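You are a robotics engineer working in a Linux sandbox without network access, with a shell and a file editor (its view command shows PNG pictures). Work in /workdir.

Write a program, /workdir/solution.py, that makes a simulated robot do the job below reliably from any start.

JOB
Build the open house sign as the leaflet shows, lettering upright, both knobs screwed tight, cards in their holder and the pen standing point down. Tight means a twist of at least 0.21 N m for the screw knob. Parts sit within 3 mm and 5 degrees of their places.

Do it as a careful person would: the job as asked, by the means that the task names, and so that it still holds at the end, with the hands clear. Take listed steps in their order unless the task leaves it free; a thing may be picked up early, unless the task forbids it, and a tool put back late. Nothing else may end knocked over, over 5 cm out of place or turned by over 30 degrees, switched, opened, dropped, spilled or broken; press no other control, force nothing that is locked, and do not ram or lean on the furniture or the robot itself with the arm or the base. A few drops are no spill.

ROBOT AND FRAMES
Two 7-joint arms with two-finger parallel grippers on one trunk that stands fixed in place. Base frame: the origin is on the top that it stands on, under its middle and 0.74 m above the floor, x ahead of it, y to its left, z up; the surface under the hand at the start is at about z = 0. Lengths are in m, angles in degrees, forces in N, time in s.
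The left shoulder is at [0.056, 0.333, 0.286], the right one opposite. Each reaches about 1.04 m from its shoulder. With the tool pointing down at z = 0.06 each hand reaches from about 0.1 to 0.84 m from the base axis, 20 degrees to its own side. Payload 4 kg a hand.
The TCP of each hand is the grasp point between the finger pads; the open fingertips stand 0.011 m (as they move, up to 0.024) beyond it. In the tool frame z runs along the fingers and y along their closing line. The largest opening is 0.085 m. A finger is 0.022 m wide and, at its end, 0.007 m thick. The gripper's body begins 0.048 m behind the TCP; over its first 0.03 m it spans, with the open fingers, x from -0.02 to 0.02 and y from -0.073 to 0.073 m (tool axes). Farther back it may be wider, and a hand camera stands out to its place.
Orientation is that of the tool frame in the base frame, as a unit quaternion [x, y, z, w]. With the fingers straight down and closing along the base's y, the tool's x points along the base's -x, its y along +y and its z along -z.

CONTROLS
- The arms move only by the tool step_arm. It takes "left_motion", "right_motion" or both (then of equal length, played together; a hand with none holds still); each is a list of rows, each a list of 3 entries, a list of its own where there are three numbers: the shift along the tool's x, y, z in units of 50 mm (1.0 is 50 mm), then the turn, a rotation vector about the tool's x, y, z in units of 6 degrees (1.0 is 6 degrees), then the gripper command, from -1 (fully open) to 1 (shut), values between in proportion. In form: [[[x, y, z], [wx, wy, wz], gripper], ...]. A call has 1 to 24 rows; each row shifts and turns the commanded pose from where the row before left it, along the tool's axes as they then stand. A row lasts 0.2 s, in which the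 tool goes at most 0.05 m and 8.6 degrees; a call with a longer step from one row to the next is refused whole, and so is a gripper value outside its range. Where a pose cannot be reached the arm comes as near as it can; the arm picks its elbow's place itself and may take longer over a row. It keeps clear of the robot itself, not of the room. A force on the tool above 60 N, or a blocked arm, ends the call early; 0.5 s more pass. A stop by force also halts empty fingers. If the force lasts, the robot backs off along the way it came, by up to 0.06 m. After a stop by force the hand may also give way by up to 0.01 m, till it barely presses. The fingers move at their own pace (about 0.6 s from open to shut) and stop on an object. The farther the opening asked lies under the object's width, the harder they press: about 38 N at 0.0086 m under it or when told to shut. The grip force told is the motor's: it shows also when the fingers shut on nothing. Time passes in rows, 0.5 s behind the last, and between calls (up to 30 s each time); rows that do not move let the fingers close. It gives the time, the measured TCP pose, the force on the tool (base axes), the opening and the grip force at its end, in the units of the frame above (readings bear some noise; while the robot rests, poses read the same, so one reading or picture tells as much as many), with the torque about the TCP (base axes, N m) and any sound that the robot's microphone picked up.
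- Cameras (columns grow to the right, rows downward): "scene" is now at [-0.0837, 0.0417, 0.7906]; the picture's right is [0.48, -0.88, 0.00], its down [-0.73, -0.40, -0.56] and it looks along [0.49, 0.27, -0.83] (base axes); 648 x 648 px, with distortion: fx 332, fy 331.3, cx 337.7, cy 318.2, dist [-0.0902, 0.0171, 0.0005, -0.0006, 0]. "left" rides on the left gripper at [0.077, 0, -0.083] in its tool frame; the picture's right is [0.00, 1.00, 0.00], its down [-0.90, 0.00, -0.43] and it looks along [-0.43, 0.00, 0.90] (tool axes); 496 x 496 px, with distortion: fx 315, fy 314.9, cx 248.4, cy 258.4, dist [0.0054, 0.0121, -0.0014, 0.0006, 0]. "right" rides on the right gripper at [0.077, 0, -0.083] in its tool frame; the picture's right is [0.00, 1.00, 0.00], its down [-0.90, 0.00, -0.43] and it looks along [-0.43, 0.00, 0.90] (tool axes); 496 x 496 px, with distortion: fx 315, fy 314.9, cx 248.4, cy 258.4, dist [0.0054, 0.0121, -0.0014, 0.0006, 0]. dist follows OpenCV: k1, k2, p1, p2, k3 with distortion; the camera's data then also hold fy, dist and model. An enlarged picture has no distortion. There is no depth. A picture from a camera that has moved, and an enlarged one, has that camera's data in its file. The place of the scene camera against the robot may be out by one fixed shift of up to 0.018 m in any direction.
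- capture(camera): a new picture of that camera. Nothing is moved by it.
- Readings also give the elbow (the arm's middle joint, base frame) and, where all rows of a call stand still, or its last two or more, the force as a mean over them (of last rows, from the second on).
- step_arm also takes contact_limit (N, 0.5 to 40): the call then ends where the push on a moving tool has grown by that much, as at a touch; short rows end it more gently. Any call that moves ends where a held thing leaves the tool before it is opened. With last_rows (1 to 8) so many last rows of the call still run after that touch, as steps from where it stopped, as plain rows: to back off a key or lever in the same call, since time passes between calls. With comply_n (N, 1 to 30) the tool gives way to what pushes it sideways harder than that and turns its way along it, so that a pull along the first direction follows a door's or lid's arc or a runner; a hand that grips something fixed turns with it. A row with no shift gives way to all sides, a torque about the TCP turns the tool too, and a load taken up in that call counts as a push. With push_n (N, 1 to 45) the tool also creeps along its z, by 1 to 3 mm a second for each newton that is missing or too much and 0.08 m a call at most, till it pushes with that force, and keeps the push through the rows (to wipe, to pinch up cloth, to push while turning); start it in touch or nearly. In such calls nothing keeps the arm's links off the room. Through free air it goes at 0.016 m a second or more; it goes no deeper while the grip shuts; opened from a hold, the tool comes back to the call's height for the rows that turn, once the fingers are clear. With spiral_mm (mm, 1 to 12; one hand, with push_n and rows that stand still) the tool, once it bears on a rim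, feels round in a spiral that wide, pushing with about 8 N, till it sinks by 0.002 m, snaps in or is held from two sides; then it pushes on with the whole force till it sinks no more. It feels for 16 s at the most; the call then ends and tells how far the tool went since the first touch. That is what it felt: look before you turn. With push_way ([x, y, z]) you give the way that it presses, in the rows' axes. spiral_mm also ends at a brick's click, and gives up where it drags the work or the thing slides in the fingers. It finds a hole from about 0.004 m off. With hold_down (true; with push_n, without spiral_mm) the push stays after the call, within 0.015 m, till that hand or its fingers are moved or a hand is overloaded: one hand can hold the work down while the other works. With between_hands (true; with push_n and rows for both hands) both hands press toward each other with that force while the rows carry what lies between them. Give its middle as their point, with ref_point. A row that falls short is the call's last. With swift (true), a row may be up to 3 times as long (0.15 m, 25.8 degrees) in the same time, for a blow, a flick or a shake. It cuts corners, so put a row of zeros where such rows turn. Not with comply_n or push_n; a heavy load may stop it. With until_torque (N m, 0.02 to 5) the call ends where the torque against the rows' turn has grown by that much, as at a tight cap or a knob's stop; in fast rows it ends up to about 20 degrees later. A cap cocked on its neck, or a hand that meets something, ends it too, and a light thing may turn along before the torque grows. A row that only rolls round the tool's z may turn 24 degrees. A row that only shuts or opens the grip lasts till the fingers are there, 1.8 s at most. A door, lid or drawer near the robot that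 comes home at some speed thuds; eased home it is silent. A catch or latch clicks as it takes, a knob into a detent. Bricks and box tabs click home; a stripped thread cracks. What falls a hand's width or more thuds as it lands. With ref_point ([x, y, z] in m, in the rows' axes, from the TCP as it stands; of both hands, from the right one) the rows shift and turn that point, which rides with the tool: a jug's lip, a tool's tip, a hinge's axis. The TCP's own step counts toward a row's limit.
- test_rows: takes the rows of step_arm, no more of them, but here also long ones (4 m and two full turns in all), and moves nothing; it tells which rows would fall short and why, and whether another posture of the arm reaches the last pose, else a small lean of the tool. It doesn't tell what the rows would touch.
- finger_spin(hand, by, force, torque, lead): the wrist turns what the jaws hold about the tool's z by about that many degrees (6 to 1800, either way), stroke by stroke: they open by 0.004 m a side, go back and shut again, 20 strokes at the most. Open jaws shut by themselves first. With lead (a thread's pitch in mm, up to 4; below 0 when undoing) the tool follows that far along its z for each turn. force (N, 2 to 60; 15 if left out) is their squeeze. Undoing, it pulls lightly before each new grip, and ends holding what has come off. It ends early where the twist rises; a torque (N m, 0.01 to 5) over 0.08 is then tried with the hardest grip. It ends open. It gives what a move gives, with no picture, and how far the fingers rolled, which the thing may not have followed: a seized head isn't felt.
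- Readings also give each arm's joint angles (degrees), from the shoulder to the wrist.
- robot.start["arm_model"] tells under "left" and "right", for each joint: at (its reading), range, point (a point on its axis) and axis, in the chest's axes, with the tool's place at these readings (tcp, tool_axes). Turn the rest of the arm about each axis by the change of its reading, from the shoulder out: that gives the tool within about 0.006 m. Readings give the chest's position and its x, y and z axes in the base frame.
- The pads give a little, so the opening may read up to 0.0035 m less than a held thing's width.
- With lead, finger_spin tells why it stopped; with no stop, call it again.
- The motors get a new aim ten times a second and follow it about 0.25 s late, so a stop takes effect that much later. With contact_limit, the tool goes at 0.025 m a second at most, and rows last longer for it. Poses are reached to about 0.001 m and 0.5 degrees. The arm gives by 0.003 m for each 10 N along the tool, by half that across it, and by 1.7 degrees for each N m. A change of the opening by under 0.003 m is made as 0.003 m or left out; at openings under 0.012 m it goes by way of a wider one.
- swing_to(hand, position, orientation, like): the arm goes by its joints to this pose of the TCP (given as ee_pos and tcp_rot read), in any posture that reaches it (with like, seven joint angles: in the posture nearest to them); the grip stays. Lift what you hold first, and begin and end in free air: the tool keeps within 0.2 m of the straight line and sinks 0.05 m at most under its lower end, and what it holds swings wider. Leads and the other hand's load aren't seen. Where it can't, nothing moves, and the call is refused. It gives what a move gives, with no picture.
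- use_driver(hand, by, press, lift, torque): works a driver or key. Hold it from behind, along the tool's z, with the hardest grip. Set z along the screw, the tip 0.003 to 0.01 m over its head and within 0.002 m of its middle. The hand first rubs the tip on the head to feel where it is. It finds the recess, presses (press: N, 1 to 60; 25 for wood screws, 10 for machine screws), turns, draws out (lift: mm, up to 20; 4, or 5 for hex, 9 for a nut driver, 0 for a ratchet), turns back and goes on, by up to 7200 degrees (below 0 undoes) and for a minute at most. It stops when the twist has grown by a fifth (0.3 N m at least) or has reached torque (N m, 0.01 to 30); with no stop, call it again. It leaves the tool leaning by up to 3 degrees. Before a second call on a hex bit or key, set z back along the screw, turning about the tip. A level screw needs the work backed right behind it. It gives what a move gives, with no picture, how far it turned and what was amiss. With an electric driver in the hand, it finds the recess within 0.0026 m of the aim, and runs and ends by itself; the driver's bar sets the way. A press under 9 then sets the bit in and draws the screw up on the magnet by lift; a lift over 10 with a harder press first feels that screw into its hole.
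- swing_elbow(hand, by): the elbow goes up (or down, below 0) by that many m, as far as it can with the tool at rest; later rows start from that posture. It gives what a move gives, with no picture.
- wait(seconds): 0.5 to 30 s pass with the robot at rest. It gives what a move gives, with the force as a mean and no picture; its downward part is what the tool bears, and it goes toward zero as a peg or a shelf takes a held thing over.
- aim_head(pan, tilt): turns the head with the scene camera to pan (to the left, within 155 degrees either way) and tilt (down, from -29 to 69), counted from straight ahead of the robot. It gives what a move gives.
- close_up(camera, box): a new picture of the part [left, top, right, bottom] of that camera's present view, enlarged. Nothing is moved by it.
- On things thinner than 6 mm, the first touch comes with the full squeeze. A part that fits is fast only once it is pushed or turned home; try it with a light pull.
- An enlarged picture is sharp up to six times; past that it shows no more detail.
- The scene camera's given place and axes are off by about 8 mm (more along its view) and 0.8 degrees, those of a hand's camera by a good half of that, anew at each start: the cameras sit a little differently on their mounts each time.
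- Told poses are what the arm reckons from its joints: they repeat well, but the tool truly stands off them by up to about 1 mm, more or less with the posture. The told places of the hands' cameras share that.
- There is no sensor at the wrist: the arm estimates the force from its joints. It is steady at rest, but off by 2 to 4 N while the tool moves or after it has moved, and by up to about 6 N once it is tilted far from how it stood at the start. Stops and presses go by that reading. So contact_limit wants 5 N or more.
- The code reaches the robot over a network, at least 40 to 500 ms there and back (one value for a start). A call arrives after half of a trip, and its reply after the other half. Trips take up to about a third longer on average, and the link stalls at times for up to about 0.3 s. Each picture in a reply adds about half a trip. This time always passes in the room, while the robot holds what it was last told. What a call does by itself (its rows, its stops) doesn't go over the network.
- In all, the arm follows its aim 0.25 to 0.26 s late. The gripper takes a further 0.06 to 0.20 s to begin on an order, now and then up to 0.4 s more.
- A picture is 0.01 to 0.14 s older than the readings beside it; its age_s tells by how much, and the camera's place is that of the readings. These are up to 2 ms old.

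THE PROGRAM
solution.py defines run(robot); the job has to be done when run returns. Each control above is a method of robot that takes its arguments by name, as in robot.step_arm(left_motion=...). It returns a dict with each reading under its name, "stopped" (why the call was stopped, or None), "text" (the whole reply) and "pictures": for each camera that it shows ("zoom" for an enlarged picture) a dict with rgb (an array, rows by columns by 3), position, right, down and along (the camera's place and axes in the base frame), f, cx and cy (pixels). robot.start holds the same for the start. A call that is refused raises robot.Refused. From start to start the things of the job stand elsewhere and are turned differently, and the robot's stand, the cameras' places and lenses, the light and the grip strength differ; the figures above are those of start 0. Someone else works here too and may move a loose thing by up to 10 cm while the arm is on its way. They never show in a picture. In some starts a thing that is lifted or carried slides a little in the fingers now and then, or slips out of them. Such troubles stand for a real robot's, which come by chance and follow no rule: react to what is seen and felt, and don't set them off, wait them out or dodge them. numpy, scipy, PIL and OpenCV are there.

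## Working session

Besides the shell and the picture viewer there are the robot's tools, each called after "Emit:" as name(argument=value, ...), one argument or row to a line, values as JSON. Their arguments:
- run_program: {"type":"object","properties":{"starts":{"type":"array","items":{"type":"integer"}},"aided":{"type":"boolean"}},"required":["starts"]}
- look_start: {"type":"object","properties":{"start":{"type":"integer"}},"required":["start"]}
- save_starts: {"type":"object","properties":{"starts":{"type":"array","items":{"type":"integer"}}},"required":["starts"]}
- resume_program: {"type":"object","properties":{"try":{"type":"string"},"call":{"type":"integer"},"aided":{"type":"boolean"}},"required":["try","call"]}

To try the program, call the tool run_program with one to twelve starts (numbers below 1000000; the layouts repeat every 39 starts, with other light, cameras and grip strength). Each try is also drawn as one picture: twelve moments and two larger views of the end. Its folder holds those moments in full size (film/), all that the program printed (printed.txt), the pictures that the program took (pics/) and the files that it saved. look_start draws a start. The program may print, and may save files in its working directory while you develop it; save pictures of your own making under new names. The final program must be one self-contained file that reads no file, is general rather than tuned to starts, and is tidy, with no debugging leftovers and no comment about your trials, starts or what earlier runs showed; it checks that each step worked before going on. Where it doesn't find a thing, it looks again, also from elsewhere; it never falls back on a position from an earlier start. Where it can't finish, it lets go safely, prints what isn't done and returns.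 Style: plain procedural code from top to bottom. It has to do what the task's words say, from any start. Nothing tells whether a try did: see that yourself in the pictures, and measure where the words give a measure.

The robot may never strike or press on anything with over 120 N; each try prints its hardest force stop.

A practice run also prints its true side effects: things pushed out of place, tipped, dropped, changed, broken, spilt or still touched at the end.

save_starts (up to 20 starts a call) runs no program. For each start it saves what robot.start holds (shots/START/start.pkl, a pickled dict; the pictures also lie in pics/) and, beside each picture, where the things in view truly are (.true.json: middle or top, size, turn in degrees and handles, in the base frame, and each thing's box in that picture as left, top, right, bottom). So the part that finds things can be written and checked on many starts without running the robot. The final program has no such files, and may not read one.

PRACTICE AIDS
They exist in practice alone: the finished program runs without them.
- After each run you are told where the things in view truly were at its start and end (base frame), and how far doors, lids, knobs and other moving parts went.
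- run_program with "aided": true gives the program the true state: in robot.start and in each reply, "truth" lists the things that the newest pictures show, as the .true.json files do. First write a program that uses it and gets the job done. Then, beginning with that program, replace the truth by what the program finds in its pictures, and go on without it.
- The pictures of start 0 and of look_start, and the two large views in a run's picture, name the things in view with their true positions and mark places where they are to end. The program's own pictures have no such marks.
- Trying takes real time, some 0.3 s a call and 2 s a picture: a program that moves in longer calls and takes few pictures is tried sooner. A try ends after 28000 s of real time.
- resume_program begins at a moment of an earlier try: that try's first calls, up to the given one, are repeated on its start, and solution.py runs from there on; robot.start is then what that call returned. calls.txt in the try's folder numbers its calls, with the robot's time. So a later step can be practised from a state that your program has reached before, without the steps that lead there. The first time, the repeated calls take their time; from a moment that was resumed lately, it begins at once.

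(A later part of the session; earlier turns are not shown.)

```bash
cd /workdir && cat src/g_find.py
```

```text
# ---------------------------------------------------------------- finding things

def over(name, spots):
    """How far spots (x, y) lie within the rim of a flat thing; below zero outside it."""
    S, half = placed(things[name]['pose'], things[name]['kind']['hull'])[0]
    return (half[:2] - np.abs((spots - S[:2, 3]) @ S[:2, :2])).min(-1)


def floor_at(spots):
    """The height of the table, the mat or the base at spots (x, y)."""
    z = np.zeros(len(spots))
    for name, top in (('mat', MAT_TOP), ('base', MAT_TOP + 0.026)):
        if things[name]['pose'] is not None:
            z[over(name, spots) > 0] = top
    return z


def resting(kind, rest, spots, yaws):
    """Poses of a part that rests so with its middle over the spots, turned by the yaws."""
    poses = np.tile(np.eye(4), (len(spots), 1, 1))
    poses[:, :3, :3] = turns(Z, yaws) @ rest[:3, :3]
    poses[:, :2, 3] = spots - (poses[:, :3, :3] @ kind['middle'])[:, :2]
    poses[:, 2, 3] = floor_at(spots) + rest[2, 3] - (kind['edges'][:, :3] @ rest[2, :3]).min()
    return poses


def outline_scores(kind, poses, maps, depth):
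    """For each pose, how well and how evenly the part's colour lies inside its outline and not outside."""
    S, half = kind['outline']
    contrasts, shown, lengths = [], [], []
    for view, colour, free in maps:
        M = (into_camera(view) @ poses @ S).astype(np.float32)
        sight = unit(-np.einsum('nji,nj->ni', M[:, :3, :3], M[:, :3, 3]))
        for axis, extent, direction in zip(np.eye(3), half, M.T[:3, :3].transpose(0, 2, 1)):
            across = np.cross(sight, axis)
            along = np.linspace(-0.7, 0.7, 2 + int(4 * extent / half.max()), dtype=np.float32) * np.float32(extent)
            depths = np.clip([[-depth], [depth]], -np.abs(unit(across)) @ half, None)[..., None]
            for side in (-1, 1):
                rims = np.sign(side * across) * half + depths * side * unit(across)
                rims = np.einsum('nij,snj->sni', M[:, :3, :3], rims.astype(np.float32)) + M[:, :3, 3]
                uv = project(view, rims[:, None] + along[:, None, None] * direction)
                counts = pick(free, uv).prod(0)
                within, without = pick(colour, uv)
                contrasts.append((counts * (within - without)).sum(0) / np.maximum(counts.sum(0), 1))
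                shown.append(counts.mean(0))
                lengths.append(np.sqrt(norm(across) * extent))
    contrasts, shown, lengths = np.reshape([contrasts, shown, lengths], (3, len(maps), 6, -1))
    weights = shown * lengths / lengths.sum(1, keepdims=True)
    total = weights.sum((0, 1)) + 0.15
    mean = (weights * contrasts).sum((0, 1)) / total
    uneven = (weights * np.maximum(mean - contrasts, 0)).sum((0, 1)) / total
    return (mean - 0.5 * uneven) * np.minimum(weights.sum(1).max(0) / 0.7, 1)


def by_silhouette(kind, near, maps):
    """The poses with their middle near a point in which a rounded part best covers the patch of its colour."""
    middles = near + grid(*[[-0.004, 0, 0.004]] * 3)
    attitudes = [(0, 0), (180, 0), *grid([25, 60, 90, 125, 154], steps(0, 330, 30)), *grid([100], steps(15, 345, 30))]
    poses = np.array([[frame(middle) @ turn(Z, yaw) @ turn(X, tilt) @ frame(-kind['middle']) for middle in middles]
                      for tilt, yaw in attitudes])
    scores = np.zeros(poses.shape[:2])
    for view, colour, free in maps:
        M = into_camera(view) @ poses
        lumps = [project(view, lump @ M[..., :3, :3].swapaxes(2, 3) + M[..., None, :3, 3]) for lump in kind['lumps']]
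        corner = np.concatenate(lumps, 2).min((0, 1, 2))
        scale = 64 / (np.concatenate(lumps, 2) - corner).max()
        gain = cv2.warpAffine((colour - 0.4) * free, np.c_[np.eye(2), -corner] * scale, (64, 64))
        for k in np.ndindex(scores.shape):
            mask = np.zeros((64, 64), np.float32)
            for uv in lumps:
                fill_hull(mask, (uv[k] - corner) * scale, 1)
            scores[k] += np.vdot(mask, gain)
    return [poses[k, np.argmax(scores[k])] for k in [*np.argsort(-scores.max(1))[:4], 0]]


def tumble(kind, pose, maps):
    """Lets a pose wander in all ways, by ever smaller steps, to where its outline fits best."""
    S, half = kind['outline']
    levers = np.sqrt(half @ half - half ** 2)
    chance = np.random.default_rng(0)
    for spread in (0.012, 0.009, 0.006, 0.004, 0.003, 0.002):
        moves = np.tile(np.eye(4), (1200, 1, 1))
        moves[1:, :3, 3] = chance.normal(0, spread, (1199, 3)) * chance.random((1199, 1))
        moves[1:, :3, :3] = Rotation.from_rotvec(chance.normal(0, spread / levers, (1199, 3)) * 0.7).as_matrix()
        poses = pose @ S @ moves @ inv(S)
        scores = outline_scores(kind, poses, maps, np.clip(spread, 0.002, 0.004))
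        pose = poses[np.argmax(scores)]
    return pose


def colour_maps(name, views, shunned=()):
    """For each view: the view, where it shows a thing's colour, and where nothing else lays claim to it."""
    colour, floors = things[name]['kind']['colour'], ('mat', 'base') if things[name]['moved'] else ('mat',)
    claimed = [(S, half + 0.002) for S, half in [*hulls(name, *floors), *shunned]]
    speck = np.ones((3, 3) if 'white' in colour else (1, 1), np.uint8)
    return [(view, cv2.GaussianBlur(cv2.morphologyEx(likeness(view, colour), cv2.MORPH_OPEN, speck), (0, 0), 0.7),
             unclaimed(view, claimed)) for view in views]


def colour_layer(maps, spots, height):
    """How much of the colour shows at a height over the floor at spots (x, y), in the views that see there."""
    points = np.c_[spots, floor_at(spots) + height]
    colours, counts = 0, 0.3
    for view, colour, free in maps:
        uv = project(view, apply(into_camera(view), points))
        colours, counts = colours + pick(colour * free, uv), counts + pick(free, uv)
    return np.float32(colours / counts)


def search(name, maps, near, radius):
    """The likeliest poses of a thing that rests within a radius of a spot, with their scores; the best first."""
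    kind = things[name]['kind']
    S, half = kind['outline']
    step = np.clip(np.median(half) / 3, 0.003, 0.015)
    yaw_step = min(np.degrees(1.5 * step / half.max()), 15)
    ticks, around = (step * np.arange(-int(r / step) - 3, int(r / step) + 4) for r in (radius, norm(half)))
    spots, cells = near[:2] + grid(ticks, ticks), grid(around, around, [0])
    allowed = name == 'mat' or (norm(spots) > 0.075) & (over('mat', spots) > -ROOM_ROUND_MAT)
    found = []
    for rest in kind['lies']:
        box = resting(kind, rest, np.full((1, 2), 9.0), np.zeros(1))[0] @ S
        tall = np.abs(box[2, :3]) @ half
        rises = tall * np.array([-0.7, 0, 0.7] if tall > 0.016 else [0])
        layers = [colour_layer(maps, spots, box[2, 3] + rise).reshape(len(ticks), -1) for rise in rises]
        trials = []
        for yaw in np.arange(0, 360 if rest[2, 2] < 0.99 else 1 if kind['twins'] is ALL_ROUND else 180, yaw_step):
            hint = 0
            for rise, layer in zip(rises, layers):
                outside = (np.abs((cells + rise * Z) @ (turn(Z, yaw) @ box)[:3, :3]) - half).max(1) / step
                inside, ring = outside < 0.5, (outside > 0.5) & (outside < 2.5)
                kernel = np.float32(inside / inside.sum() - 0.4 * ring / ring.sum()).reshape(len(around), -1)
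                hint = hint + cv2.filter2D(layer, -1, kernel).ravel() * allowed / len(rises)
            trials.append(np.c_[spots, np.full(len(spots), yaw), hint][hint > 0.1])
        trials = np.vstack(trials)
        trials = trials[np.argsort(-trials[:, 3])[:20000], :3]
        if not len(trials):
            continue
        merits = outline_scores(kind, resting(kind, rest, trials[:, :2], trials[:, 2]), maps, step)
        while merits.max() > 0.03 and sum(each[2] is rest for each in found) < 4:
            top = trials[np.argmax(merits)]
            merits[norm(trials[:, :2] - top[:2]) < max(half.max() / 2, 0.02)] = 0
            for wide, depth in ((1.5, 0.75 * step), (0.5, min(0.75 * step, 0.002 + 0.04 * half.max()))):
                close = top + grid(*[np.linspace(-wide, wide, 7)] * 3) * [step, step, yaw_step]
                poses = resting(kind, rest, close[:, :2], close[:, 2])
                scores = outline_scores(kind, poses, maps, depth)
                top = close[np.argmax(scores)]
            found.append((scores.max(), poses[np.argmax(scores)], rest))
    return sorted((each[:2] for each in found), key=lambda each: -each[0])


def on_faces(name, pose, view, points, squarely):
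    """The pixels of points on the faces of a thing's outline, and which of them show, at least so squarely."""
    kind, M = things[name]['kind'], into_camera(view) @ pose
    S, half = kind['outline']
    normals = np.trunc((points - S[:3, 3]) / half * 1.001)
    uv = project(view, apply(M, points))
    seen = (pick(view['open'], uv) > 0) & ((unit(inv(M)[:3, 3] - points) * normals).sum(1) > squarely)
    return uv, seen & ~hidden(np.zeros(3), apply(M, points), screens(view, name) + placed(M, kind['hull'][1:]), -0.0004)


def paint_match(name, pose, views, colour, points):
    """How much of a colour shows at points on the faces of a thing's outline."""
    values = [[0.0]]
    for view in views:
        uv, seen = on_faces(name, pose, view, points, 0.12)
        values.append(pick(likeness(view, colour), uv[seen]))
    return np.concatenate(values).mean()


def groove_match(name, pose, views):
    """How clearly a groove shows where a post in this pose has it; below zero where plain wood shows there."""
    evidence = 0.0
    for view in views:
        for points in things[name]['kind']['groove']:
            uv, seen = on_faces(name, pose, view, points, 0.2)
            left, middle, right = pick(view['tint'], uv)[:, 2].reshape(3, -1)
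            contrast = np.abs(middle - np.clip(middle, np.minimum(left, right), np.maximum(left, right)))
            seen = seen.reshape(3, -1).all(0) & (norm(np.ptp(uv.reshape(3, -1, 2), axis=0)) > 7)
            evidence += np.mean(seen * np.minimum(contrast / 0.3 - 1, 1))
    return evidence


def right_way_round(name, pose, views):
    """Of the ways in which a panel or post fills its outline, the one that fits its lettering or groove best.

    Its last pose counts too; that of a panel counts little once it has been lost."""
    thing, kind = things[name], things[name]['kind']
    if kind['groove']:
        tips, habit = (0, 180) if pose[2, 2] < 0.7 else (0,), 0.1
        poses = [pose @ about(kind['middle'], turn(X, tip) @ T) for tip in tips for T in ALL_ROUND[::6]]
        merits = [groove_match(name, each, views) + 2 * paint_match(name, each, views, 'white', kind['tenon'])
                  for each in poses]
    elif len(kind['bare']):
        poses = [pose @ about(kind['middle'], turn(X, tip) @ facing) for tip in (0, 180) for facing in HALF_TURNS]
        merits = [paint_match(name, each, views, kind['colour'], kind['bare']) for each in poses]
        habit = 0.04 if thing['lost'] else 0.3
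    else:
        return pose
    return poses[np.argmax(merits + habit * np.array([np.vdot(each[:3, :3], thing['pose'][:3, :3]) for each in poses]))]


def fit_thing(name, guess, views, sigma, reach, axes=None, hosts=()):
    """Lays a thing on its edges from a guess that is good to sigma (shifts and turns along the axes).

    Hosts (the things that it is to go into) may each shift a little, and so may the head's view against the hand's.
    Gives the pose, the share of edges found, the match of the colours, a score from both, the hosts' shifts, and the
    share of their edges that is amiss."""
    kind = things[name]['kind']
    pivot = frame(apply(guess, kind['middle']), None if axes is None else axes[:3, :3])
    rest = inv(pivot) @ guess

    def placing(view, k):
        M, head = into_camera(view), view['camera'] == 'scene'
        if k < 0:
            return lambda x: M @ shifted(pivot, head * x[6:9]) @ nudge(x) @ rest
        return lambda x: M @ shifted(things[hosts[k]]['pose'], head * x[6:9] + x[9:].reshape(-1, 3)[k])

    models = {name: kind, **{host: dict(things[host]['kind'], edges=things[host]['kind']['mouth']) for host in hosts}}
    jobs = [(view, models[each], placing(view, k), screens(view, each))
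            for k, each in enumerate(models, -1) for view in views]
    slack = 0.0007 * any(view['camera'] == 'left' for view in views)
    x, tally = fit(jobs, [*sigma, slack, slack, slack, *[0.0015, 0.0015, 0.0007] * len(hosts)], reach)
    points, found = tally.reshape(-1, len(views), 2).sum(1).T
    pose = pivot @ nudge(x) @ rest
    paint = [paint_match(name, pose, views, *each) for each in kind['paint']]
    return dict(pose=pose, found=found[0], share=found[0] / (points[0] + 3) / kind['sharpness'], paint=paint[0],
                score=found[0] / (points[0] + 20) + 0.3 * sum(paint) + kind['bias'] * (pose[2, 2] > 0.8),
                shifts=x[9:].reshape(-1, 3), amiss=np.sum(points[1:] - found[1:]) / (np.sum(points[1:]) + 20))


def best_fit(name, guesses, views, sigma, reach, axes=None):
    return max((fit_thing(name, guess, views, sigma, reach, axes) for guess in guesses), key=lambda each: each['score'])


def levelled(kind, pose):
    """The pose in which the part rests on what is under it, if that is near the given one; else None."""
    for rest in kind['lies'] + kind['rests']:
        for turned in (rest, rest @ turn(Z, 180), rest @ turn(Z, 90), rest @ turn(Z, -90)):
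            up = pose[:3, :3] @ turned[2, :3]
            if kind['twins'] is ALL_ROUND and rest[2, 2] < 0.99:
                up = Z - pose[2, 2] * pose[:3, 2]
            if angle(up, Z) < 15:
                middle = apply(pose, kind['middle'])
                level = about(middle, turn(unit(np.cross(up, Z)), angle(up, Z))) @ pose
                gap = apply(level, kind['edges'][:, :3])[:, 2].min() - floor_at(middle[None, :2])[0] - rest[2, 3]
                if abs(gap) < 0.006:
                    return shifted(level, -gap * Z)
    return None


def propped(name, level, inset=0.001):
    """How a level part would lie on what is under it (by more than the inset); None if level or too steep."""
    S, half = things[name]['kind']['outline']
    box = level @ S
    upward = np.abs(box[2, :3]) > 0.9
    inner = np.maximum(half - inset, 0.001)
    arms = grid(*([0] if up else steps(-h, h, 0.003) for up, h in zip(upward, inner))) @ box[:2, :3].T
    under = heights(box[:2, 3] + arms, racks() + cores(name))
    lowest = box[2, 3] - half @ upward
    if np.ptp(under) == 0 and under[0] < lowest + 0.001:
        return None
    z, *slope = linprog(X, -np.c_[np.ones(len(arms)), arms], -under, bounds=(None, None)).x
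    normal = np.r_[np.negative(slope), 1]
    tip = turn(unit(np.cross(Z, normal)), angle(Z, normal))
    return shifted(about([*box[:2, 3], lowest], tip) @ level, (z - lowest) * Z) if norm(slope) < 1.5 else None


def lookalikes(kind, pose):
    return [pose @ about(kind['outline'][0][:3, 3], T) for T in kind['lookalikes']]


def candidates(name, views, loose):
    """Poses that a thing may have near where it is thought to be."""
    thing, kind, maps = things[name], things[name]['kind'], colour_maps(name, views)
    found = search(name, maps, middle_of(name), 0.05)
    poses = [pose for score, pose in found[:3] if score > 0.6 * found[0][0]]
    if loose:
        poses = [tumble(kind, pose, maps) for pose in poses[:2]] + poses
    if poses and kind['lumps']:
        poses = by_silhouette(kind, apply(poses[0], kind['middle']), maps)
    return [each for pose in [thing['pose'], *poses] for each in lookalikes(kind, pose)]


def seats_near(name, poses):
    """The poses of the goals that lie near one of the given poses, each turned as that is."""
    kind, seats = things[name]['kind'], []
    for goal in things[name]['goals']:
        pose = min(poses, key=lambda pose: norm((pose - goal['pose'])[:3, 3]))
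        if goal['hosts'] and not goal['cost'] and norm((pose - goal['pose'])[:3, 3]) < 0.02:
            seats.append(min(goal['pose'] @ np.array(kind['twins']), key=lambda seat: np.abs(seat - pose).sum()))
    return seats


def judge(name, guesses, views, loose):
    """The best fit from the guesses. A part rests or is seated, unless it is loose and clearly looks otherwise.

    As the cameras are a little off, a seat counts as clearly seen as any fit that agrees with it."""
    thing, kind, fits = things[name], things[name]['kind'], []
    if loose:
        loosely = [0.004, 0.004, 0.002, 3, 3, 6]
        pose = best_fit(name, guesses, views, loosely, 0.005)['pose']
        found = best_fit(name, [pose @ frame(slide) for slide in kind['slides']], views, loosely, 0.004)
        corners = apply(found['pose'], kind['edges'][:, :3])
        sunk = np.max(np.minimum(floor_at(corners[:, :2]), MAT_TOP) - corners[:, 2])
        fits.append((-0.1 - 40 * max(sunk - 0.002, 0), found))
        guesses = [found['pose'], *guesses]
    levels = [pose for pose in (levelled(kind, guess) for guess in guesses) if pose is not None]
    if levels:
        flatly = [0.004, 0.004, 0, 0, 0, 6]
        pose = best_fit(name, levels, views, flatly, 0.005)['pose']
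        levels = [pose @ frame(slide) for slide in kind['slides'] if abs(pose[2, :3] @ slide) < 0.0005]
        fits.append((0, best_fit(name, levels, views, flatly, 0.003)))
        props = [pose for pose in (propped(name, level) for level in levels) if pose is not None]
        if props and loose and not kind['lumps']:
            nearly = [0.003, 0.003, 0.001, 1.5, 1.5, 4]
            props.append(best_fit(name, props, views, nearly, 0.01)['pose'])
            fits.append((-0.04, best_fit(name, props, views, nearly, 0.004)))
    for seat in seats_near(name, [thing['pose']] + [found['pose'] for _, found in fits]):
        seated = fit_thing(name, seat, views, [0.001, 0.001, 0.0005, 0.7, 0.7, 1.5], 0.003)
        shares = [found['share'] for _, found in fits
                  if norm((found['pose'] - seat)[:3, 3]) < 0.004 and angle(found['pose'][:3, 2], seat[:3, 2]) < 3]
        fits.append((0.08, dict(seated, share=max([seated['share'], *shares]))))
    favour, found = max(fits, key=lambda each: each[0] + each[1]['score'])
    return dict(found, pose=right_way_round(name, found['pose'], views), score=found['score'] + favour)


def spot(name, views, near, radius, shunned=()):
    """Finds a thing roughly in pictures from afar. Tells whether it was found."""
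    kind = things[name]['kind']
    things[name].update(pose=None, sure=False)
    found = search(name, colour_maps(name, views, shunned), near, radius)
    fits = [(merit, fit_thing(name, guess, views, [0.005, 0.005, 0, 0, 0, 3], 0.006))
            for merit, pose in found[:6] if merit > max(0.5 * found[0][0], 0.12)
            for guess in (lookalikes(kind, pose) if name == 'base' else [pose])]
    if fits:
        things[name]['pose'] = max(fits, key=lambda each: 1.5 * each[0] + each[1]['score'])[1]['pose']
    return bool(fits)


def calibrate(camera, views, names, sigma, reach, loose):
    """Finds the error of a camera's told pose from standing things, whose own places may be off by loose.

    Gives the share of their edges that this camera shows."""
    def moved(name, x):
        dx, dy, yaw = x[6:].reshape(-1, 3)[names.index(name)]
        return things[name]['pose'] @ nudge([dx, dy, 0, 0, 0, yaw])

    def placing(view, name):
        M, own = into_camera(view), view['camera'] == camera
        return lambda x: inv(nudge(own * x)) @ M @ moved(name, x)

    jobs = [(view, things[name]['kind'], placing(view, name), screens(view, name)) for view in views for name in names]
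    x, tally = fit(jobs, [sigma] * 3 + [sigma * 100] * 3 + [loose, loose, loose * 200] * len(names), reach)
    lenses[camera]['error'] = lenses[camera]['error'] @ nudge(x)
    for name in names:
        things[name]['pose'] = moved(name, x)
    points, found = tally[[job[0]['camera'] == camera for job in jobs]].sum(0)
    return found / (points + 3)


def calibrate_from_afar(view):
    """Calibrates a camera that may be far off, from a picture of the base, which may yet be the other way round."""
    lens, base, trials = lenses[view['camera']], things['base'], []
    for pose in lookalikes(base['kind'], base['pose']):
        for shift in grid(*[steps(-0.04, 0.04, 0.01)] * 2, [-0.025, 0, 0.025]):
            base['pose'], lens['error'] = pose, frame(shift)
            trials.append((calibrate(view['camera'], [view], ['base'], 0.015, 0.009, 0), pose, lens['error']))
    _, base['pose'], lens['error'] = max(trials, key=lambda trial: trial[0])


def mat_tint(views):
    points = apply(things['mat']['pose'], grid(steps(-0.13, 0.13, 0.01), steps(-0.35, 0.35, 0.01), [MAT_TOP]))
    tints = []
    for view in views:
        uv = project(view, apply(into_camera(view), points))
        tints.append(pick(view['tint'], uv[pick(view['open'], uv) > 0]))
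    return np.median(np.vstack(tints), 0)


def find_clutter(views):
    """Boxes round whatever is neither bare mat, bare table nor a known thing: low on the mat, high beside it."""
    cell, centre = 0.002, things['mat']['pose'][:2, 3]
    xs, ys = steps(-0.3, 0.3, cell) + centre[0], steps(-0.66, 0.66, cell) + centre[1]
    spots = grid(xs, ys)
    within = over('mat', spots)
    foreign, seen = np.abs(within) > 0.006, np.zeros(len(spots), bool)
    claimed = [(S, half + 0.004) for S, half in racks() + hulls('mat')]
    for view in views:
        uv = project(view, apply(into_camera(view), np.c_[spots, (within > 0) * MAT_TOP]))
        tint = pick(view['tint'], uv) - lenses['left']['tint']
        warm = tint[:, 0] - tint[:, 1]
        free = pick(unclaimed(view, claimed), uv) > 0
        foreign &= ~free | np.where(within > 0, warm > 0.18, warm < 0.15)
        seen |= free
    mask = (foreign & seen).reshape(len(xs), len(ys)).astype(np.uint8)
    count, labels = cv2.connectedComponents(cv2.morphologyEx(mask, cv2.MORPH_CLOSE, np.ones((3, 3), np.uint8)))
    solids = []
    for label in range(1, count):
        cells = labels.ravel() == label
        on_mat = within[cells].mean() > 0
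        middle, size, yaw = cv2.minAreaRect(spots[cells].astype(np.float32))
        if cells.sum() >= (3 if on_mat else 100):
            top = 0.021 if on_mat else 0.15 if cells.sum() * cell ** 2 > 0.4 * size[0] * size[1] else 0.01
            half = np.array(size) / 2 + 0.002
            solids.append(solid([*-half, 0], [*half, top], frame([*middle, 0]) @ turn(Z, yaw)))
    return solids
```

```bash
cd /workdir && cat lq && cat dev.py && ls runs | tail -14
```

```text
#!/bin/sh
# lq RUN from to : log without swings, last fit of each call only
awk -v a=$2 -v b=$3 '$1>=a && $1<=b' /workdir/runs/$1/log.txt | grep -v "swing\|stop: step_arm contact" | awk '/ fit /{if(p!="" && k!=$1)print p; p=$0; k=$1; next} {if(p!=""){print p; p=""}; print}' | cut -c1-190

# ================= development hooks
import pickle, time, os, traceback
OUT=open('log.txt','w'); np.set_printoptions(precision=2,suppress=True,linewidth=220)
DEV=dict(calls=0,truth=[],n=0,pics=0)
TRUE={'first post':'grooved post','second post':'grooved post','green strip':'green sign strip','red panel':'red sign panel','blue strip':'blue sign strip','rail':'cap rail','first knob':'screw knob','second knob':'screw knob','holder':'card holder','cards':'business card pack','pen':'guest pen','base':'sign base'}
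def say(*a): print('%3d %5.1f'%(DEV['calls'],hand['readings']['t']),*a,file=OUT,flush=True)
def brief(name,pose):
    k=things[name]['kind']; m=apply(pose,k['middle']+([0,0,0.001] if 'post' in name else 0))
    s='(%.4f %.4f %.4f y%.1f t%.1f)'%(*m,heading(pose[:3,1] if abs(pose[2,2])>.8 else pose[:3,2]),angle(pose[:3,2],Z))
    c=[t for t in DEV['truth'] if t['name']==TRUE.get(name)]
    if c:
        t=min(c,key=lambda t:norm(m-t['centre'])); s+=' err%s T[y%g t%g]'%(((m-t['centre'])*1e3).round(1),t['yaw'],t['tilt'])
    return s
def mm(T): return (offset(T)*[1e3,1e3,1e3,1,1,1]).round(1)
START=int(os.getcwd().split('start')[-1]) if 'start' in os.getcwd() else -1
DROPS=eval(open('/workdir/drops.txt').read()).get(START,{}); SKIP=DROPS.pop('skip',[])
ORDER=[n for n in ORDER if n not in SKIP]
if 'first knob' in SKIP: stand_knobs_up=lambda:None
class Spy:
    def __init__(s,r): s.r=r; s.start=r.start; s.Refused=r.Refused
    def __getattr__(s,k):
        def f(**a):
            if k=='step_arm' and 'left_motion' in a and hand.get('load') and DROPS.get(hand['load'][0]) and not set(a)-{'left_motion'} and a['left_motion'][0][2]==1:
                name=hand['load'][0]; rows=a['left_motion']; todo=DROPS[name]
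                if todo[0]>=len(rows): todo[0]-=len(rows)
                else:
                    n=todo.pop(0); g=1-2*min(grip_width()+0.008,WIDEST)/WIDEST; still=[[0,0,0],[0,0,0],g]
                    s.r.step_arm(left_motion=rows[:n]+[[r[0],r[1],g] for r in rows[n:n+2]]+[still]*2); out=s.r.step_arm(left_motion=[[[0,0,0],[0,0,0],1]]); DEV['calls']+=2
                    say('   TEST DROP',name,out['left_ee_pos'],out['left_grip_width']); return dict(out,stopped='dropped for a test')
            try: out=getattr(s.r,k)(**a)
            except s.r.Refused as e: DEV['calls']+=1; say('REFUSED',k,e); raise
            DEV['calls']+=1
            if out.get('truth'): DEV['truth']=out['truth']
            if k=='close_up': DEV['pics']+=1
            if out.get('stopped'): say('   stop:',k,'contact' if 'as much as was asked' in out['stopped'] else out['stopped'][:110],'F',out.get('left_wrist_force'),'w',out.get('left_grip_width'))
            if k=='finger_spin': say('   spin:',out.get('fingers rolled'),out['left_ee_pos'],out['left_ft_torque'])
            if k.startswith('swing'): say('   swing',hand['readings']['left_joint angles'],'->',out['left_joint angles'])
            snd=[v for kk,v in out.items() if 'sound' in kk or 'heard' in kk]
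            if snd: say('   SOUND',snd)
            return out
        return f
def hook(name,after=None,before=None):
    f=globals()[name]
    def g(*a,**k):
        if before: before(*a,**k)
        t=time.process_time()
        try: r=f(*a,**k)
        except Trouble as e:
            if not getattr(e,'said',0): say('TROUBLE in',name,':',e); e.said=1
            raise
        DEV['dt']=time.process_time()-t
        if after: after(r,*a,**k)
        return r
    globals()[name]=g
_make_view=make_view
VIEWS={}
def make_view(picture,camera,blind):
    v=_make_view(picture,camera,blind); v['id']=DEV['calls']; VIEWS[v['id']]=(camera,[b.astype(np.float32) for b in blind],dict(lenses[camera])); return v
def state():
    return dict(things={n:{k:v for k,v in t.items() if k!='kind'} for n,t in things.items()},clutter=list(clutter),hand={k:v for k,v in hand.items() if k not in('robot','readings')},width=hand['readings']['left_grip_width'],truth=DEV['truth'],call=DEV['calls'],lenses={k:dict(v) for k,v in lenses.items()})
def plain(x):
    if isinstance(x,dict): return {k:plain(v) for k,v in x.items() if k!='go'}
    return [plain(v) for v in x] if isinstance(x,list) else x
REC=[]; DEV['depth']=0
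def show_fit(r,name,guesses,views,sigma,reach,axes=None,hosts=()):
    if len(views)<4: say('   fit',name,'pic',views[0]['id'],'n',len(guesses),'sh %.2f p %.2f'%(r['share'],r['paint']),brief(name,r['pose']),'amiss %.2f'%r['amiss'] if hosts else '')
    REC.append(dict(state(),what='fit',name=name,result=r,guesses=guesses,views=[v['id'] for v in views],sigma=sigma,reach=reach,axes=axes,hosts=hosts))
def bf_after(*a): DEV['depth']=0; show_fit(*a)
hook('best_fit',bf_after,lambda *a:DEV.update(depth=1))
hook('fit_thing',lambda r,name,guess,*a:DEV['depth'] or show_fit(r,name,[guess],*a))
hook('spot',lambda r,name,*a:say('spot',name,r and brief(name,things[name]['pose']),'%.1fs'%DEV['dt']))
hook('calibrate',lambda r,c,v,*a:len(v)==1 or say('calibrate %.2f'%r,c,mm(lenses[c]['error']),brief('base',things['base']['pose']) if things['base']['pose'] is not None else ''))
def tl(T): return '(%.3f %.3f %.3f lean %.0f cam %.0f)'%(*T[:3,3],angle(T[:3,2],-Z),heading(T[:3,0]))
def plan_after(r,name,goals,onward):
    say('plan',name,'cost %.1f'%r['cost'],'tool',tl(r['tool']),'grasp',mm(things[name]['kind']['grasps'][things[name]['grasp'][0]])[:3],'w%.0f'%(r['width']*1e3),'askew'*int(r['askew']),'to',r['place']['pose'][:3,3].round(3).tolist(),'t%.0f'%angle(r['place']['pose'][:3,2],Z),'%.1fs'%DEV['dt'])
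hook('plan_move',plan_after,lambda name,goals,onward:REC.append(dict(state(),what='plan',name=name,goals=goals)))
def ml_before(*a): DEV['within']=hand['load'][1]
hook('measure_load',lambda r,*a:say('load moved',mm(hand['load'][1]@inv(DEV['within'])),'host shift',mm(inv(tool_pose())@r@tool_pose()),'w',hand['readings']['left_grip_width']),ml_before)
hook('lower_into',lambda r,*a:say('lowered short %.1f'%(r*1e3),'feel',a[2]*1e3,'off',((tool_pose()@hand['load'][1])[:2,3]-a[1][:2,3])*1e3,tl(tool_pose()),'F',hand['readings']['left_wrist_force']))
hook('bring',None,lambda name,*a:(say('=== bring',name),REC.append(dict(state(),what='bring',name=name))))
hook('set_opening',lambda r,w:say('grip %.3f -> %.4f'%(w,r),hand['readings']['left_finger_force']))
hook('in_place',lambda r,name,goals:things[name]['moved'] and say('in place' if r else 'NOT IN PLACE',name,mm(inv(min(goals,key=lambda g:norm(g['pose'][:3,3]-things[name]['pose'][:3,3]))['pose'])@things[name]['pose'])))
hook('plan_push',lambda r,name,goals:say('push',name,tl(r[0]),(r[1]-r[0])[:3,3]*1e3,'%.1fs'%DEV['dt']))
hook('check_placed',lambda r,name:things[name]['kind']['groove'] and say('groove',np.round(DEV['gm'][-4:],2)))
hook('groove_match',lambda r,*a:DEV.setdefault('gm',[]).append(r))
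for _n in ('take','put','move','route','locate','inspect'): hook(_n)
_run=run
_build=build
def build():
    if not DROPS: return _build()
    failed=False
    for name in ORDER:
        if things[name]['done'] or failed and name not in('holder','cards','pen') or name=='cards' and not things['holder']['done']: continue
        try: bring(name,goals_for,in_place); things[name]['done']=True
        except Trouble as e:
            say('STOPPED',name,e); failed=True
            if hand['load']: give_up(); follow([lifted(hand['aim'],0.3)],contact_limit=20)
def resume(robot):
    import glob
    d,call=open('/workdir/resume.txt').read().split(); d=glob.glob('/workdir/runs/'+d+'*')[0]
    r=[r for r in pickle.load(open(d+'/rec.pkl','rb'))[0] if r['call']==int(call) and r['what'] in('bring','plan')][0]
    first=pickle.load(open(d+'/first.pkl','rb')); pickle.dump(first,open('first.pkl','wb'))
    kit=make_kit(); things.update({n:dict({'tight':False,'lost':False,'homes':[],'pushes':0}|t,kind=kit[n],doubts=0.0,grasp=[],done=n in ORDER[:ORDER.index(r['name'])] and t['moved']) for n,t in r['things'].items()})
    clutter[:]=r['clutter']; lenses.update(r['lenses']); hand.update({'way out':[]}|r['hand'],robot=robot,readings=robot.start)
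    for n in things: note_rack(n); things[n]['goals']=[]; things[n]['homes']=[dict(h,go=shifted) for h in things[n]['homes']]
    robot.start=dict(robot.start,pictures=first); DEV['calls']=int(call)
    try: build()
    except Trouble as e: say('STOPPED',e)
    follow([raised(hand['aim'], 0.38)], contact_limit=20)
def run(robot):
    try:
        if robot.start['t']>0: resume(Spy(robot))
        else: pickle.dump(robot.start['pictures'],open('first.pkl','wb')); _run(Spy(robot))
    except Exception: traceback.print_exc(file=OUT); OUT.flush(); raise
    finally:
        T={}
        for cam in ('left','scene'):
            for t in robot.capture(camera=cam).get('truth',[]): T[t['name'],tuple(t['centre'])]=t
        pickle.dump(list(T.values()),open('end.pkl','wb'))
        pickle.dump((plain(REC),VIEWS),open('rec.pkl','wb')); say('END cpu %.0f pics %d'%(time.process_time(),DEV['pics']))
_print=print
def print(*a,**k):
    if k: _print(*a,**k)
    else: say('PRINT',*a)
032_start262
032_start267
033_start259
033_start273
033_start277
033_start279
033_start280
033_start284
033_start286
033_start287
033_start290
033_start291
033_start292
033_start294
```

```bash
cd /workdir && ./lq 033_start284 315 400 | cut -c1-260 | head -90
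```

```text
317 558.0    fit blue strip pic 317 n 1 sh 0.91 p 0.94 (0.2597 0.6457 0.0230 y90.0 t0.0) err[-0.3  0.7  0. ] T[y-90 t0] 
317 558.0 plan blue strip cost -0.7 tool (0.260 0.646 0.049 lean 0 cam 90) grasp [ 0.  0. 41.] w6  to [0.33, 0.391, 0.15] t0 0.0s
321 563.9 grip 0.000 -> 0.0061 19.0
328 571.8    fit blue strip pic 327 n 1 sh 0.59 p 0.90 (0.3293 0.3947 0.2285 y90.0 t0.4) err[-0.7  4.7  0.5] T[y-90 t0] amiss 0.17
328 571.8 load moved [-0.4 -0.2  1.6 -0.1 -0.1 -0.1] host shift [ 0.1 -0.5  0.  -0.   0.  -0. ] w 0.0061
334 578.9    fit blue strip pic 333 n 1 sh 0.72 p 0.85 (0.3294 0.3918 0.1795 y90.0 t0.1) err[-0.6  0.8  0.5] T[y-90 t0] 
334 578.9 load moved [ 0.1 -0.   0.5 -0.  -0.1  0. ] host shift [0. 0. 0. 0. 0. 0.] w 0.0061
339 583.8    fit blue strip pic 338 n 1 sh 0.75 p 0.85 (0.3294 0.3921 0.1654 y89.9 t0.4) err[-0.6  0.1  0.4] T[y-90 t0] 
339 583.8 load moved [ 0.1 -0.  -0.2 -0.  -0.3  0. ] host shift [0. 0. 0. 0. 0. 0.] w 0.0061
339 583.8 lowered short 0.8 feel [0. 0. 0.] off [0.34 0.32] (0.330 0.392 0.193 lean 0 cam 90) F [1.2, -0.8, -1.1]
340 585.6 grip 0.015 -> 0.0148 0.1
344 588.7    fit blue strip pic 343 n 1 sh 0.69 p 0.86 (0.3298 0.3912 0.1651 y90.0 t0.2) err[-0.2  0.2  0.1] T[y-90 t0] 
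344 588.7 NOT IN PLACE blue strip [ 1.1  4.4 -0.9 -0.2 -2.5 -0.1]
344 588.7 plan blue strip cost 0.0 tool (0.329 0.396 0.187 lean 3 cam 90) grasp [ 0.  0. 38.] w6  to [0.33, 0.391, 0.15] t0 0.1s
347 593.1    fit blue strip pic 347 n 1 sh 0.80 p 0.94 (0.3304 0.3956 0.1641 y89.9 t2.5) err[ 0.4  4.6 -0.9] T[y-90 t0] 
347 593.1 plan blue strip cost -4.0 tool (0.329 0.396 0.187 lean 3 cam 90) grasp [ 0.  0. 38.] w6  to [0.33, 0.391, 0.15] t0 0.1s
351 599.8 grip 0.000 -> 0.0061 18.5
352 599.8    stop: step_arm stopped in row 5 (left hand): the held thing left the tool; the commanded pose is now the measured one F [-0.2, 0.5, -1.6] w 0.0
353 602.4 TROUBLE in move : the arm was stopped: stopped in row 5 (left hand): the held thing left the tool; the commanded pose is now the measured one
355 604.8 PRINT the arm was stopped: stopped in row 5 (left hand): the held thing left the tool; the commanded pose is now the measured one; trying again
364 617.9    fit blue strip pic 359 n 22 sh 0.21 p 0.37 (0.2798 0.4224 0.0490 y89.9 t1.1) err[ -50.2   31.4 -116. ] T[y-90 t0] 
368 628.3    fit blue strip pic 367 n 1 sh 0.17 p 0.13 (0.2956 0.3419 0.0370 y-179.8 t90.0) err[ -34.4  -49.1 -128. ] T[y-90 t0] 
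368 628.3 spot blue strip (0.2913 0.4184 0.0490 y90.2 t0.0) err[ -38.7   27.4 -116. ] T[y-90 t0] 0.4s
375 637.3    fit blue strip pic 371 n 10 sh 0.17 p 0.49 (0.3098 0.3482 0.0492 y92.2 t0.3) err[ -20.2  -42.8 -115.8] T[y-90 t0] 
386 669.5 spot blue strip (0.3167 -0.1714 0.0150 y89.1 t0.0) err[ -13.3 -562.4 -150. ] T[y-90 t0] 1.5s
```

```bash
cd /workdir && cat ev.py && cat off.py && cat jb.py && awk '$1==344' runs/033_start284/log.txt | cut -c1-200
```

```text
# replay of recorded vision events: python ev.py RUN [name filter] [first id]
import os; __name__='x'; exec(open('/workdir/bs.py').read())
openrun(sys.argv[1]); old=int(RUN.split('/')[-1][:3])<24
FILT=sys.argv[2] if len(sys.argv)>2 else ''
groups={}
for r in REC:
    if r['what']=='fit' and r['views'][0]>sorted(VIEWS)[7 if old else 9] and len(r['views'])<4: groups.setdefault(tuple(r['views']),[]).append(r)
LENS={}
if old:
    fn='/tmp/lens_%s.pkl'%RUN.split('/')[-1]
    if not glob.glob(fn):
        argv=sys.argv; sys.argv=argv[:2]; src=open('bs2.py').read(); exec(src[:src.index('for n in LOOSE')].split('\n',1)[1]); sys.argv=argv
        pickle.dump({k:dict(v,doubt=0.002) for k,v in lenses.items()},open(fn,'wb'))
    LENS=pickle.load(open(fn,'rb'))
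settle=lambda:None; check_load=lambda:None
_fit=fit_thing; LAST=[]
def fit_thing(*a,**k): r=_fit(*a,**k); LAST.append(r); return r
for ids,rs in groups.items():
    r=rs[0]; name=r['name']
    if FILT not in name or (len(sys.argv)>3 and ids[0]!=int(sys.argv[3])): continue
    restore(r); lenses.update(LENS); views=[view_at(i) for i in ids]
    for t in things.values(): t.setdefault('goals',[]); t.setdefault('done',False)
    thing=things[name]; truth=r['truth']
    for k in range(REC.index(r) if 0 else 0): pass
    if thing['pose'] is None: continue
    if old:
        for n,t in things.items():   # true places for the others
            if t['pose'] is not None and 'post' in n and n!=name and t['moved'] and over('base',t['pose'][None,:2,3])[0]>0:
                s=np.sign((t['pose'][:3,3]-things['base']['pose'][:3,3])@things['base']['pose'][:3,1])
                t['pose']=things['base']['pose']@frame([POST_X,s*POST_Y,0])@turn(Z,90+90*s)
    if name in ORDER and thing['moved'] and not thing['goals'] and (things['rail']['moved'] or 'knob' not in name): thing['goals']=goals_for(name)
    both_views=lambda *a:views[-2:]; look=lambda *a:views[0]
    e0=err(name,thing['pose'],truth); LAST.clear(); t0=time.process_time(); extra=''
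    if r['axes'] is not None:
        what='load'; hosts=[h for h in r['hosts'] if h!='rail']
        try: c=measure_load(hosts); extra='corr %s amiss %.2f'%((offset(inv(thing['pose'])@c@thing['pose'])*[1e3,1e3,1e3,1,1,1]).round(1)[[0,1,2,5]],LAST[0]['amiss']) if hosts else ''
        except Trouble as e: extra='TROUBLE %s %.2f'%(e,LAST[0]['amiss'])
        ok=True
    elif len(ids)==1: what='conf'; ok=confirm(name)
    else: what='insp' if thing['sure'] else 'INSP'; ok=inspect(name,views[:-2])
    f=[x for x in LAST if np.allclose(x['pose'],thing['pose'])]; f=f[-1] if f else max(LAST,key=lambda x:x['score'])
    if ok: f=dict(f,pose=thing['pose'])
    e=err(name,f['pose'],truth)
    if e is None: continue
    dy=wrap(heading(f['pose'][:3,1] if abs(f['pose'][2,2])>.8 else f['pose'][:3,2])-e[2]['yaw'])
    dy=0 if name in('pen',) or 'knob' in name and f['pose'][2,2]>.8 else wrap(dy-90*('knob' in name)) if 'knob' in name or 'post' in name else wrap(2*dy)/2
    bad=norm(e[0])>2.2 or (abs(e[1])>3.5 and 'knob' not in name) or abs(e[1])>10
    print('%s %s %3d %-11s %s sh %.2f p %.2f n%4d e0 %5.1f err %s tilt %5.1f yaw %6.1f %s %s %.1fs'%(RUN.split('/')[-1][:3]+'_'+RUN.split('start')[-1],what,ids[0],name,'ok ' if ok else 'NO ',f['share'],f['paint'],f['found'],norm(e0[0]),e[0].round(1),e[1],dy,extra,'BAD' if bad else '',time.process_time()-t0),flush=True)
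    if len(sys.argv)>3:
        thing['pose']=f['pose']; names=[name]+[h for h in r['hosts']]
        tile([overlay(v,[(things[n]['kind'],into_camera(v)@things[n]['pose'],screens(v,n)) for n in names],1,5) for v in views],len(views),'a.png',640); print(e[2])
        for x in sorted(LAST,key=lambda x:-x["score"])[:int(os.environ.get("N",5))]: print('   ',brief(name,x['pose']),'sh %.2f p %.2f sc %.2f'%(x['share'],x['paint'],x['score']))
        break
# offline helpers: exec(open('off.py').read())
import glob
for f in sorted(glob.glob('/workdir/src/[a-z]_*.py')): exec(compile(open(f).read(),f,'exec'))
import pickle,json,sys,time
from PIL import Image
np.set_printoptions(precision=3,suppress=True,linewidth=200)
hand.update(load=None)
def loadpic(path):
    p=json.load(open(path[:-4]+'.json')); p['rgb']=np.array(Image.open(path).convert('RGB')); return p
def rgb_of(view): return (view['image']*5)**2-10
def overlay(view,items,scale=1,step=4):
    rgb=rgb_of(view)
    im=np.clip(rgb*(220/np.percentile(rgb,99))*(0.6+0.4*view['open'][...,None]),0,255).astype(np.uint8)
    im=cv2.resize(im,None,fx=scale,fy=scale,interpolation=cv2.INTER_CUBIC)
    for model,M,screens in items:
        pts,_=edge_points(view,model,M,screens,step)
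        for u,v in (project(view,apply(M,pts))+0.5)*scale-0.5: cv2.circle(im,(int(u*16),int(v*16)),10,(0,255,255),-1,cv2.LINE_AA,4)
    return im
def show_all(view,scale=1,step=4):
    return overlay(view,[(t['kind'],into_camera(view)@t['pose'],screens(view,n)) for n,t in things.items() if t['pose'] is not None],scale,step)
def tile(ims,cols,out,size=None):
    if size: ims=[cv2.resize(m,(size,size),interpolation=cv2.INTER_AREA) for m in ims]
    h,w=ims[0].shape[:2]; W=np.zeros((h*((len(ims)+cols-1)//cols),w*cols,3),np.uint8)
    for i,m in enumerate(ims): W[h*(i//cols):h*(i//cols+1),w*(i%cols):w*(i%cols+1)]=m
    Image.fromarray(W).save(out)
def brief(name,pose):
    k=things[name]['kind']; m=apply(pose,k['middle'])
    return '(%.4f %.4f %.4f yaw %.1f tilt %.1f)'%(*m,heading(pose[:3,1]),angle(pose[:3,2],Z))
KIT=None
def openrun(d):
    global RUN,REC,PICS,KIT,VIEWS
    RUN=(glob.glob('/workdir/runs/'+d) or sorted(glob.glob('/workdir/runs/'+d+'*')))[0]; REC,VIEWS=pickle.load(open(RUN+'/rec.pkl','rb'))
    ids=[int(l.split()[0]) for l in open(RUN+'/calls.txt') if 'close_up' in l]
    files=sorted(glob.glob(RUN+'/pics/*_zoom.png'),key=lambda f:int(f.split('/')[-1].split('_')[0]))
    PICS=dict(zip(ids[::-1],files[::-1]))
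    KIT=KIT or make_kit()
def restore(r):
    hand['aim']=np.eye(4)
    things.clear(); things.update({n:dict({'homes':[],'pushes':0,'lost':False,'grasp':[],'goals':[],'done':False}|t,kind=KIT[n]) for n,t in r['things'].items()})
    clutter[:]=r['clutter']; lenses.update({k:dict(v) for k,v in r['lenses'].items()}); hand.update(r['hand']); hand['readings']={'left_grip_width':r['width']}
def view_at(i):
    cam,blind,lens=VIEWS[i]; keep=lenses.get(cam); lenses[cam]=lens
    v=make_view(loadpic(PICS[i]),cam,blind); v['id']=i; lenses[cam]=keep or lens; return v
def fits(i): return [r for r in REC if r['what']=='fit' and i in r['views']]
def shot(i,k=-1,others=False):
    r=fits(i)[k]; restore(r); v=view_at(i); things[r['name']]['pose']=r['result']['pose']
    names=[n for n in things if things[n]['pose'] is not None] if others else [r['name'],*r['hosts']]
    im=overlay(v,[(things[n]['kind'],into_camera(v)@things[n]['pose'],screens(v,n)) for n in names],1,6)
    cv2.putText(im,'%d %.2f'%(i,r['result']['share']),(5,30),0,1,(255,255,0),2); return im
# old judge against new on the recorded inspections
import os; __name__='x'; exec(open('/workdir/bs.py').read())
openrun(sys.argv[1]); settle=lambda:None
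src=open('/workdir/src_031/g_find.py').read(); i=src.index('def judge'); NEW=judge
exec(src[i:src.index('def spot')]); OLD=judge
groups={}
for r in REC:
    if r['what']=='fit' and r['views'][0]>sorted(VIEWS)[9] and 1<len(r['views'])<4 and r['axes'] is None and r['name'] in TRUE and r['name']!='base': groups.setdefault(tuple(r['views']),[]).append(r)
_fit=fit_thing; CACHE={}
def fit_thing(name,guess,views,sigma,reach,*a):
    k=(name,guess.tobytes(),tuple(sigma),reach)
    if k not in CACHE: CACHE[k]=_fit(name,guess,views,sigma,reach,*a)
    return CACHE[k]
_cand=candidates
def candidates(name,views,loose):
    k=('c',loose,things[name]['pose'].tobytes())
    if k not in CACHE: CACHE[k]=_cand(name,views,loose)
    return CACHE[k]
n=0
for ids,rs in groups.items():
    r=rs[0]; name=r['name']; CACHE.clear(); out=[]
    if r["things"][name]["pose"] is None or "knob" in name or not (r["things"][name]["lost"] or name in LOOSE and not r["things"][name]["moved"]): continue
    restore(r); views=[view_at(i) for i in ids]; both_views=lambda *a:views[-2:]; n+=1
    for judge in (OLD,NEW):
        restore(r); ok=inspect(name,views[:-2]); out.append((ok,things[name]['pose'].copy(),err(name,things[name]['pose'],r['truth'])))
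    if out[0][0]!=out[1][0] or not np.allclose(out[0][1],out[1][1],atol=1e-4):
        print(RUN[-12:],ids[0],name,*['%s %s tilt %.1f |'%(o[0],o[2] and o[2][0].round(1),o[2][1] if o[2] else 0) for o in out],flush=True)
print('#',n)
344 588.7    fit blue strip pic 343 n 1 sh 0.86 p 0.91 (0.3303 0.3917 0.1645 y89.9 t2.4) err[ 0.3  0.7 -0.5] T[y-90 t0] 
344 588.7    fit blue strip pic 343 n 21 sh 0.86 p 0.94 (0.3303 0.3956 0.1641 y89.9 t2.5) err[ 0.3  4.6 -0.9] T[y-90 t0] 
344 588.7    fit blue strip pic 343 n 1 sh 0.69 p 0.86 (0.3298 0.3912 0.1651 y90.0 t0.2) err[-0.2  0.2  0.1] T[y-90 t0] 
344 588.7 NOT IN PLACE blue strip [ 1.1  4.4 -0.9 -0.2 -2.5 -0.1]
344 588.7 plan blue strip cost 0.0 tool (0.329 0.396 0.187 lean 3 cam 90) grasp [ 0.  0. 38.] w6  to [0.33, 0.391, 0.15] t0 0.1s
```

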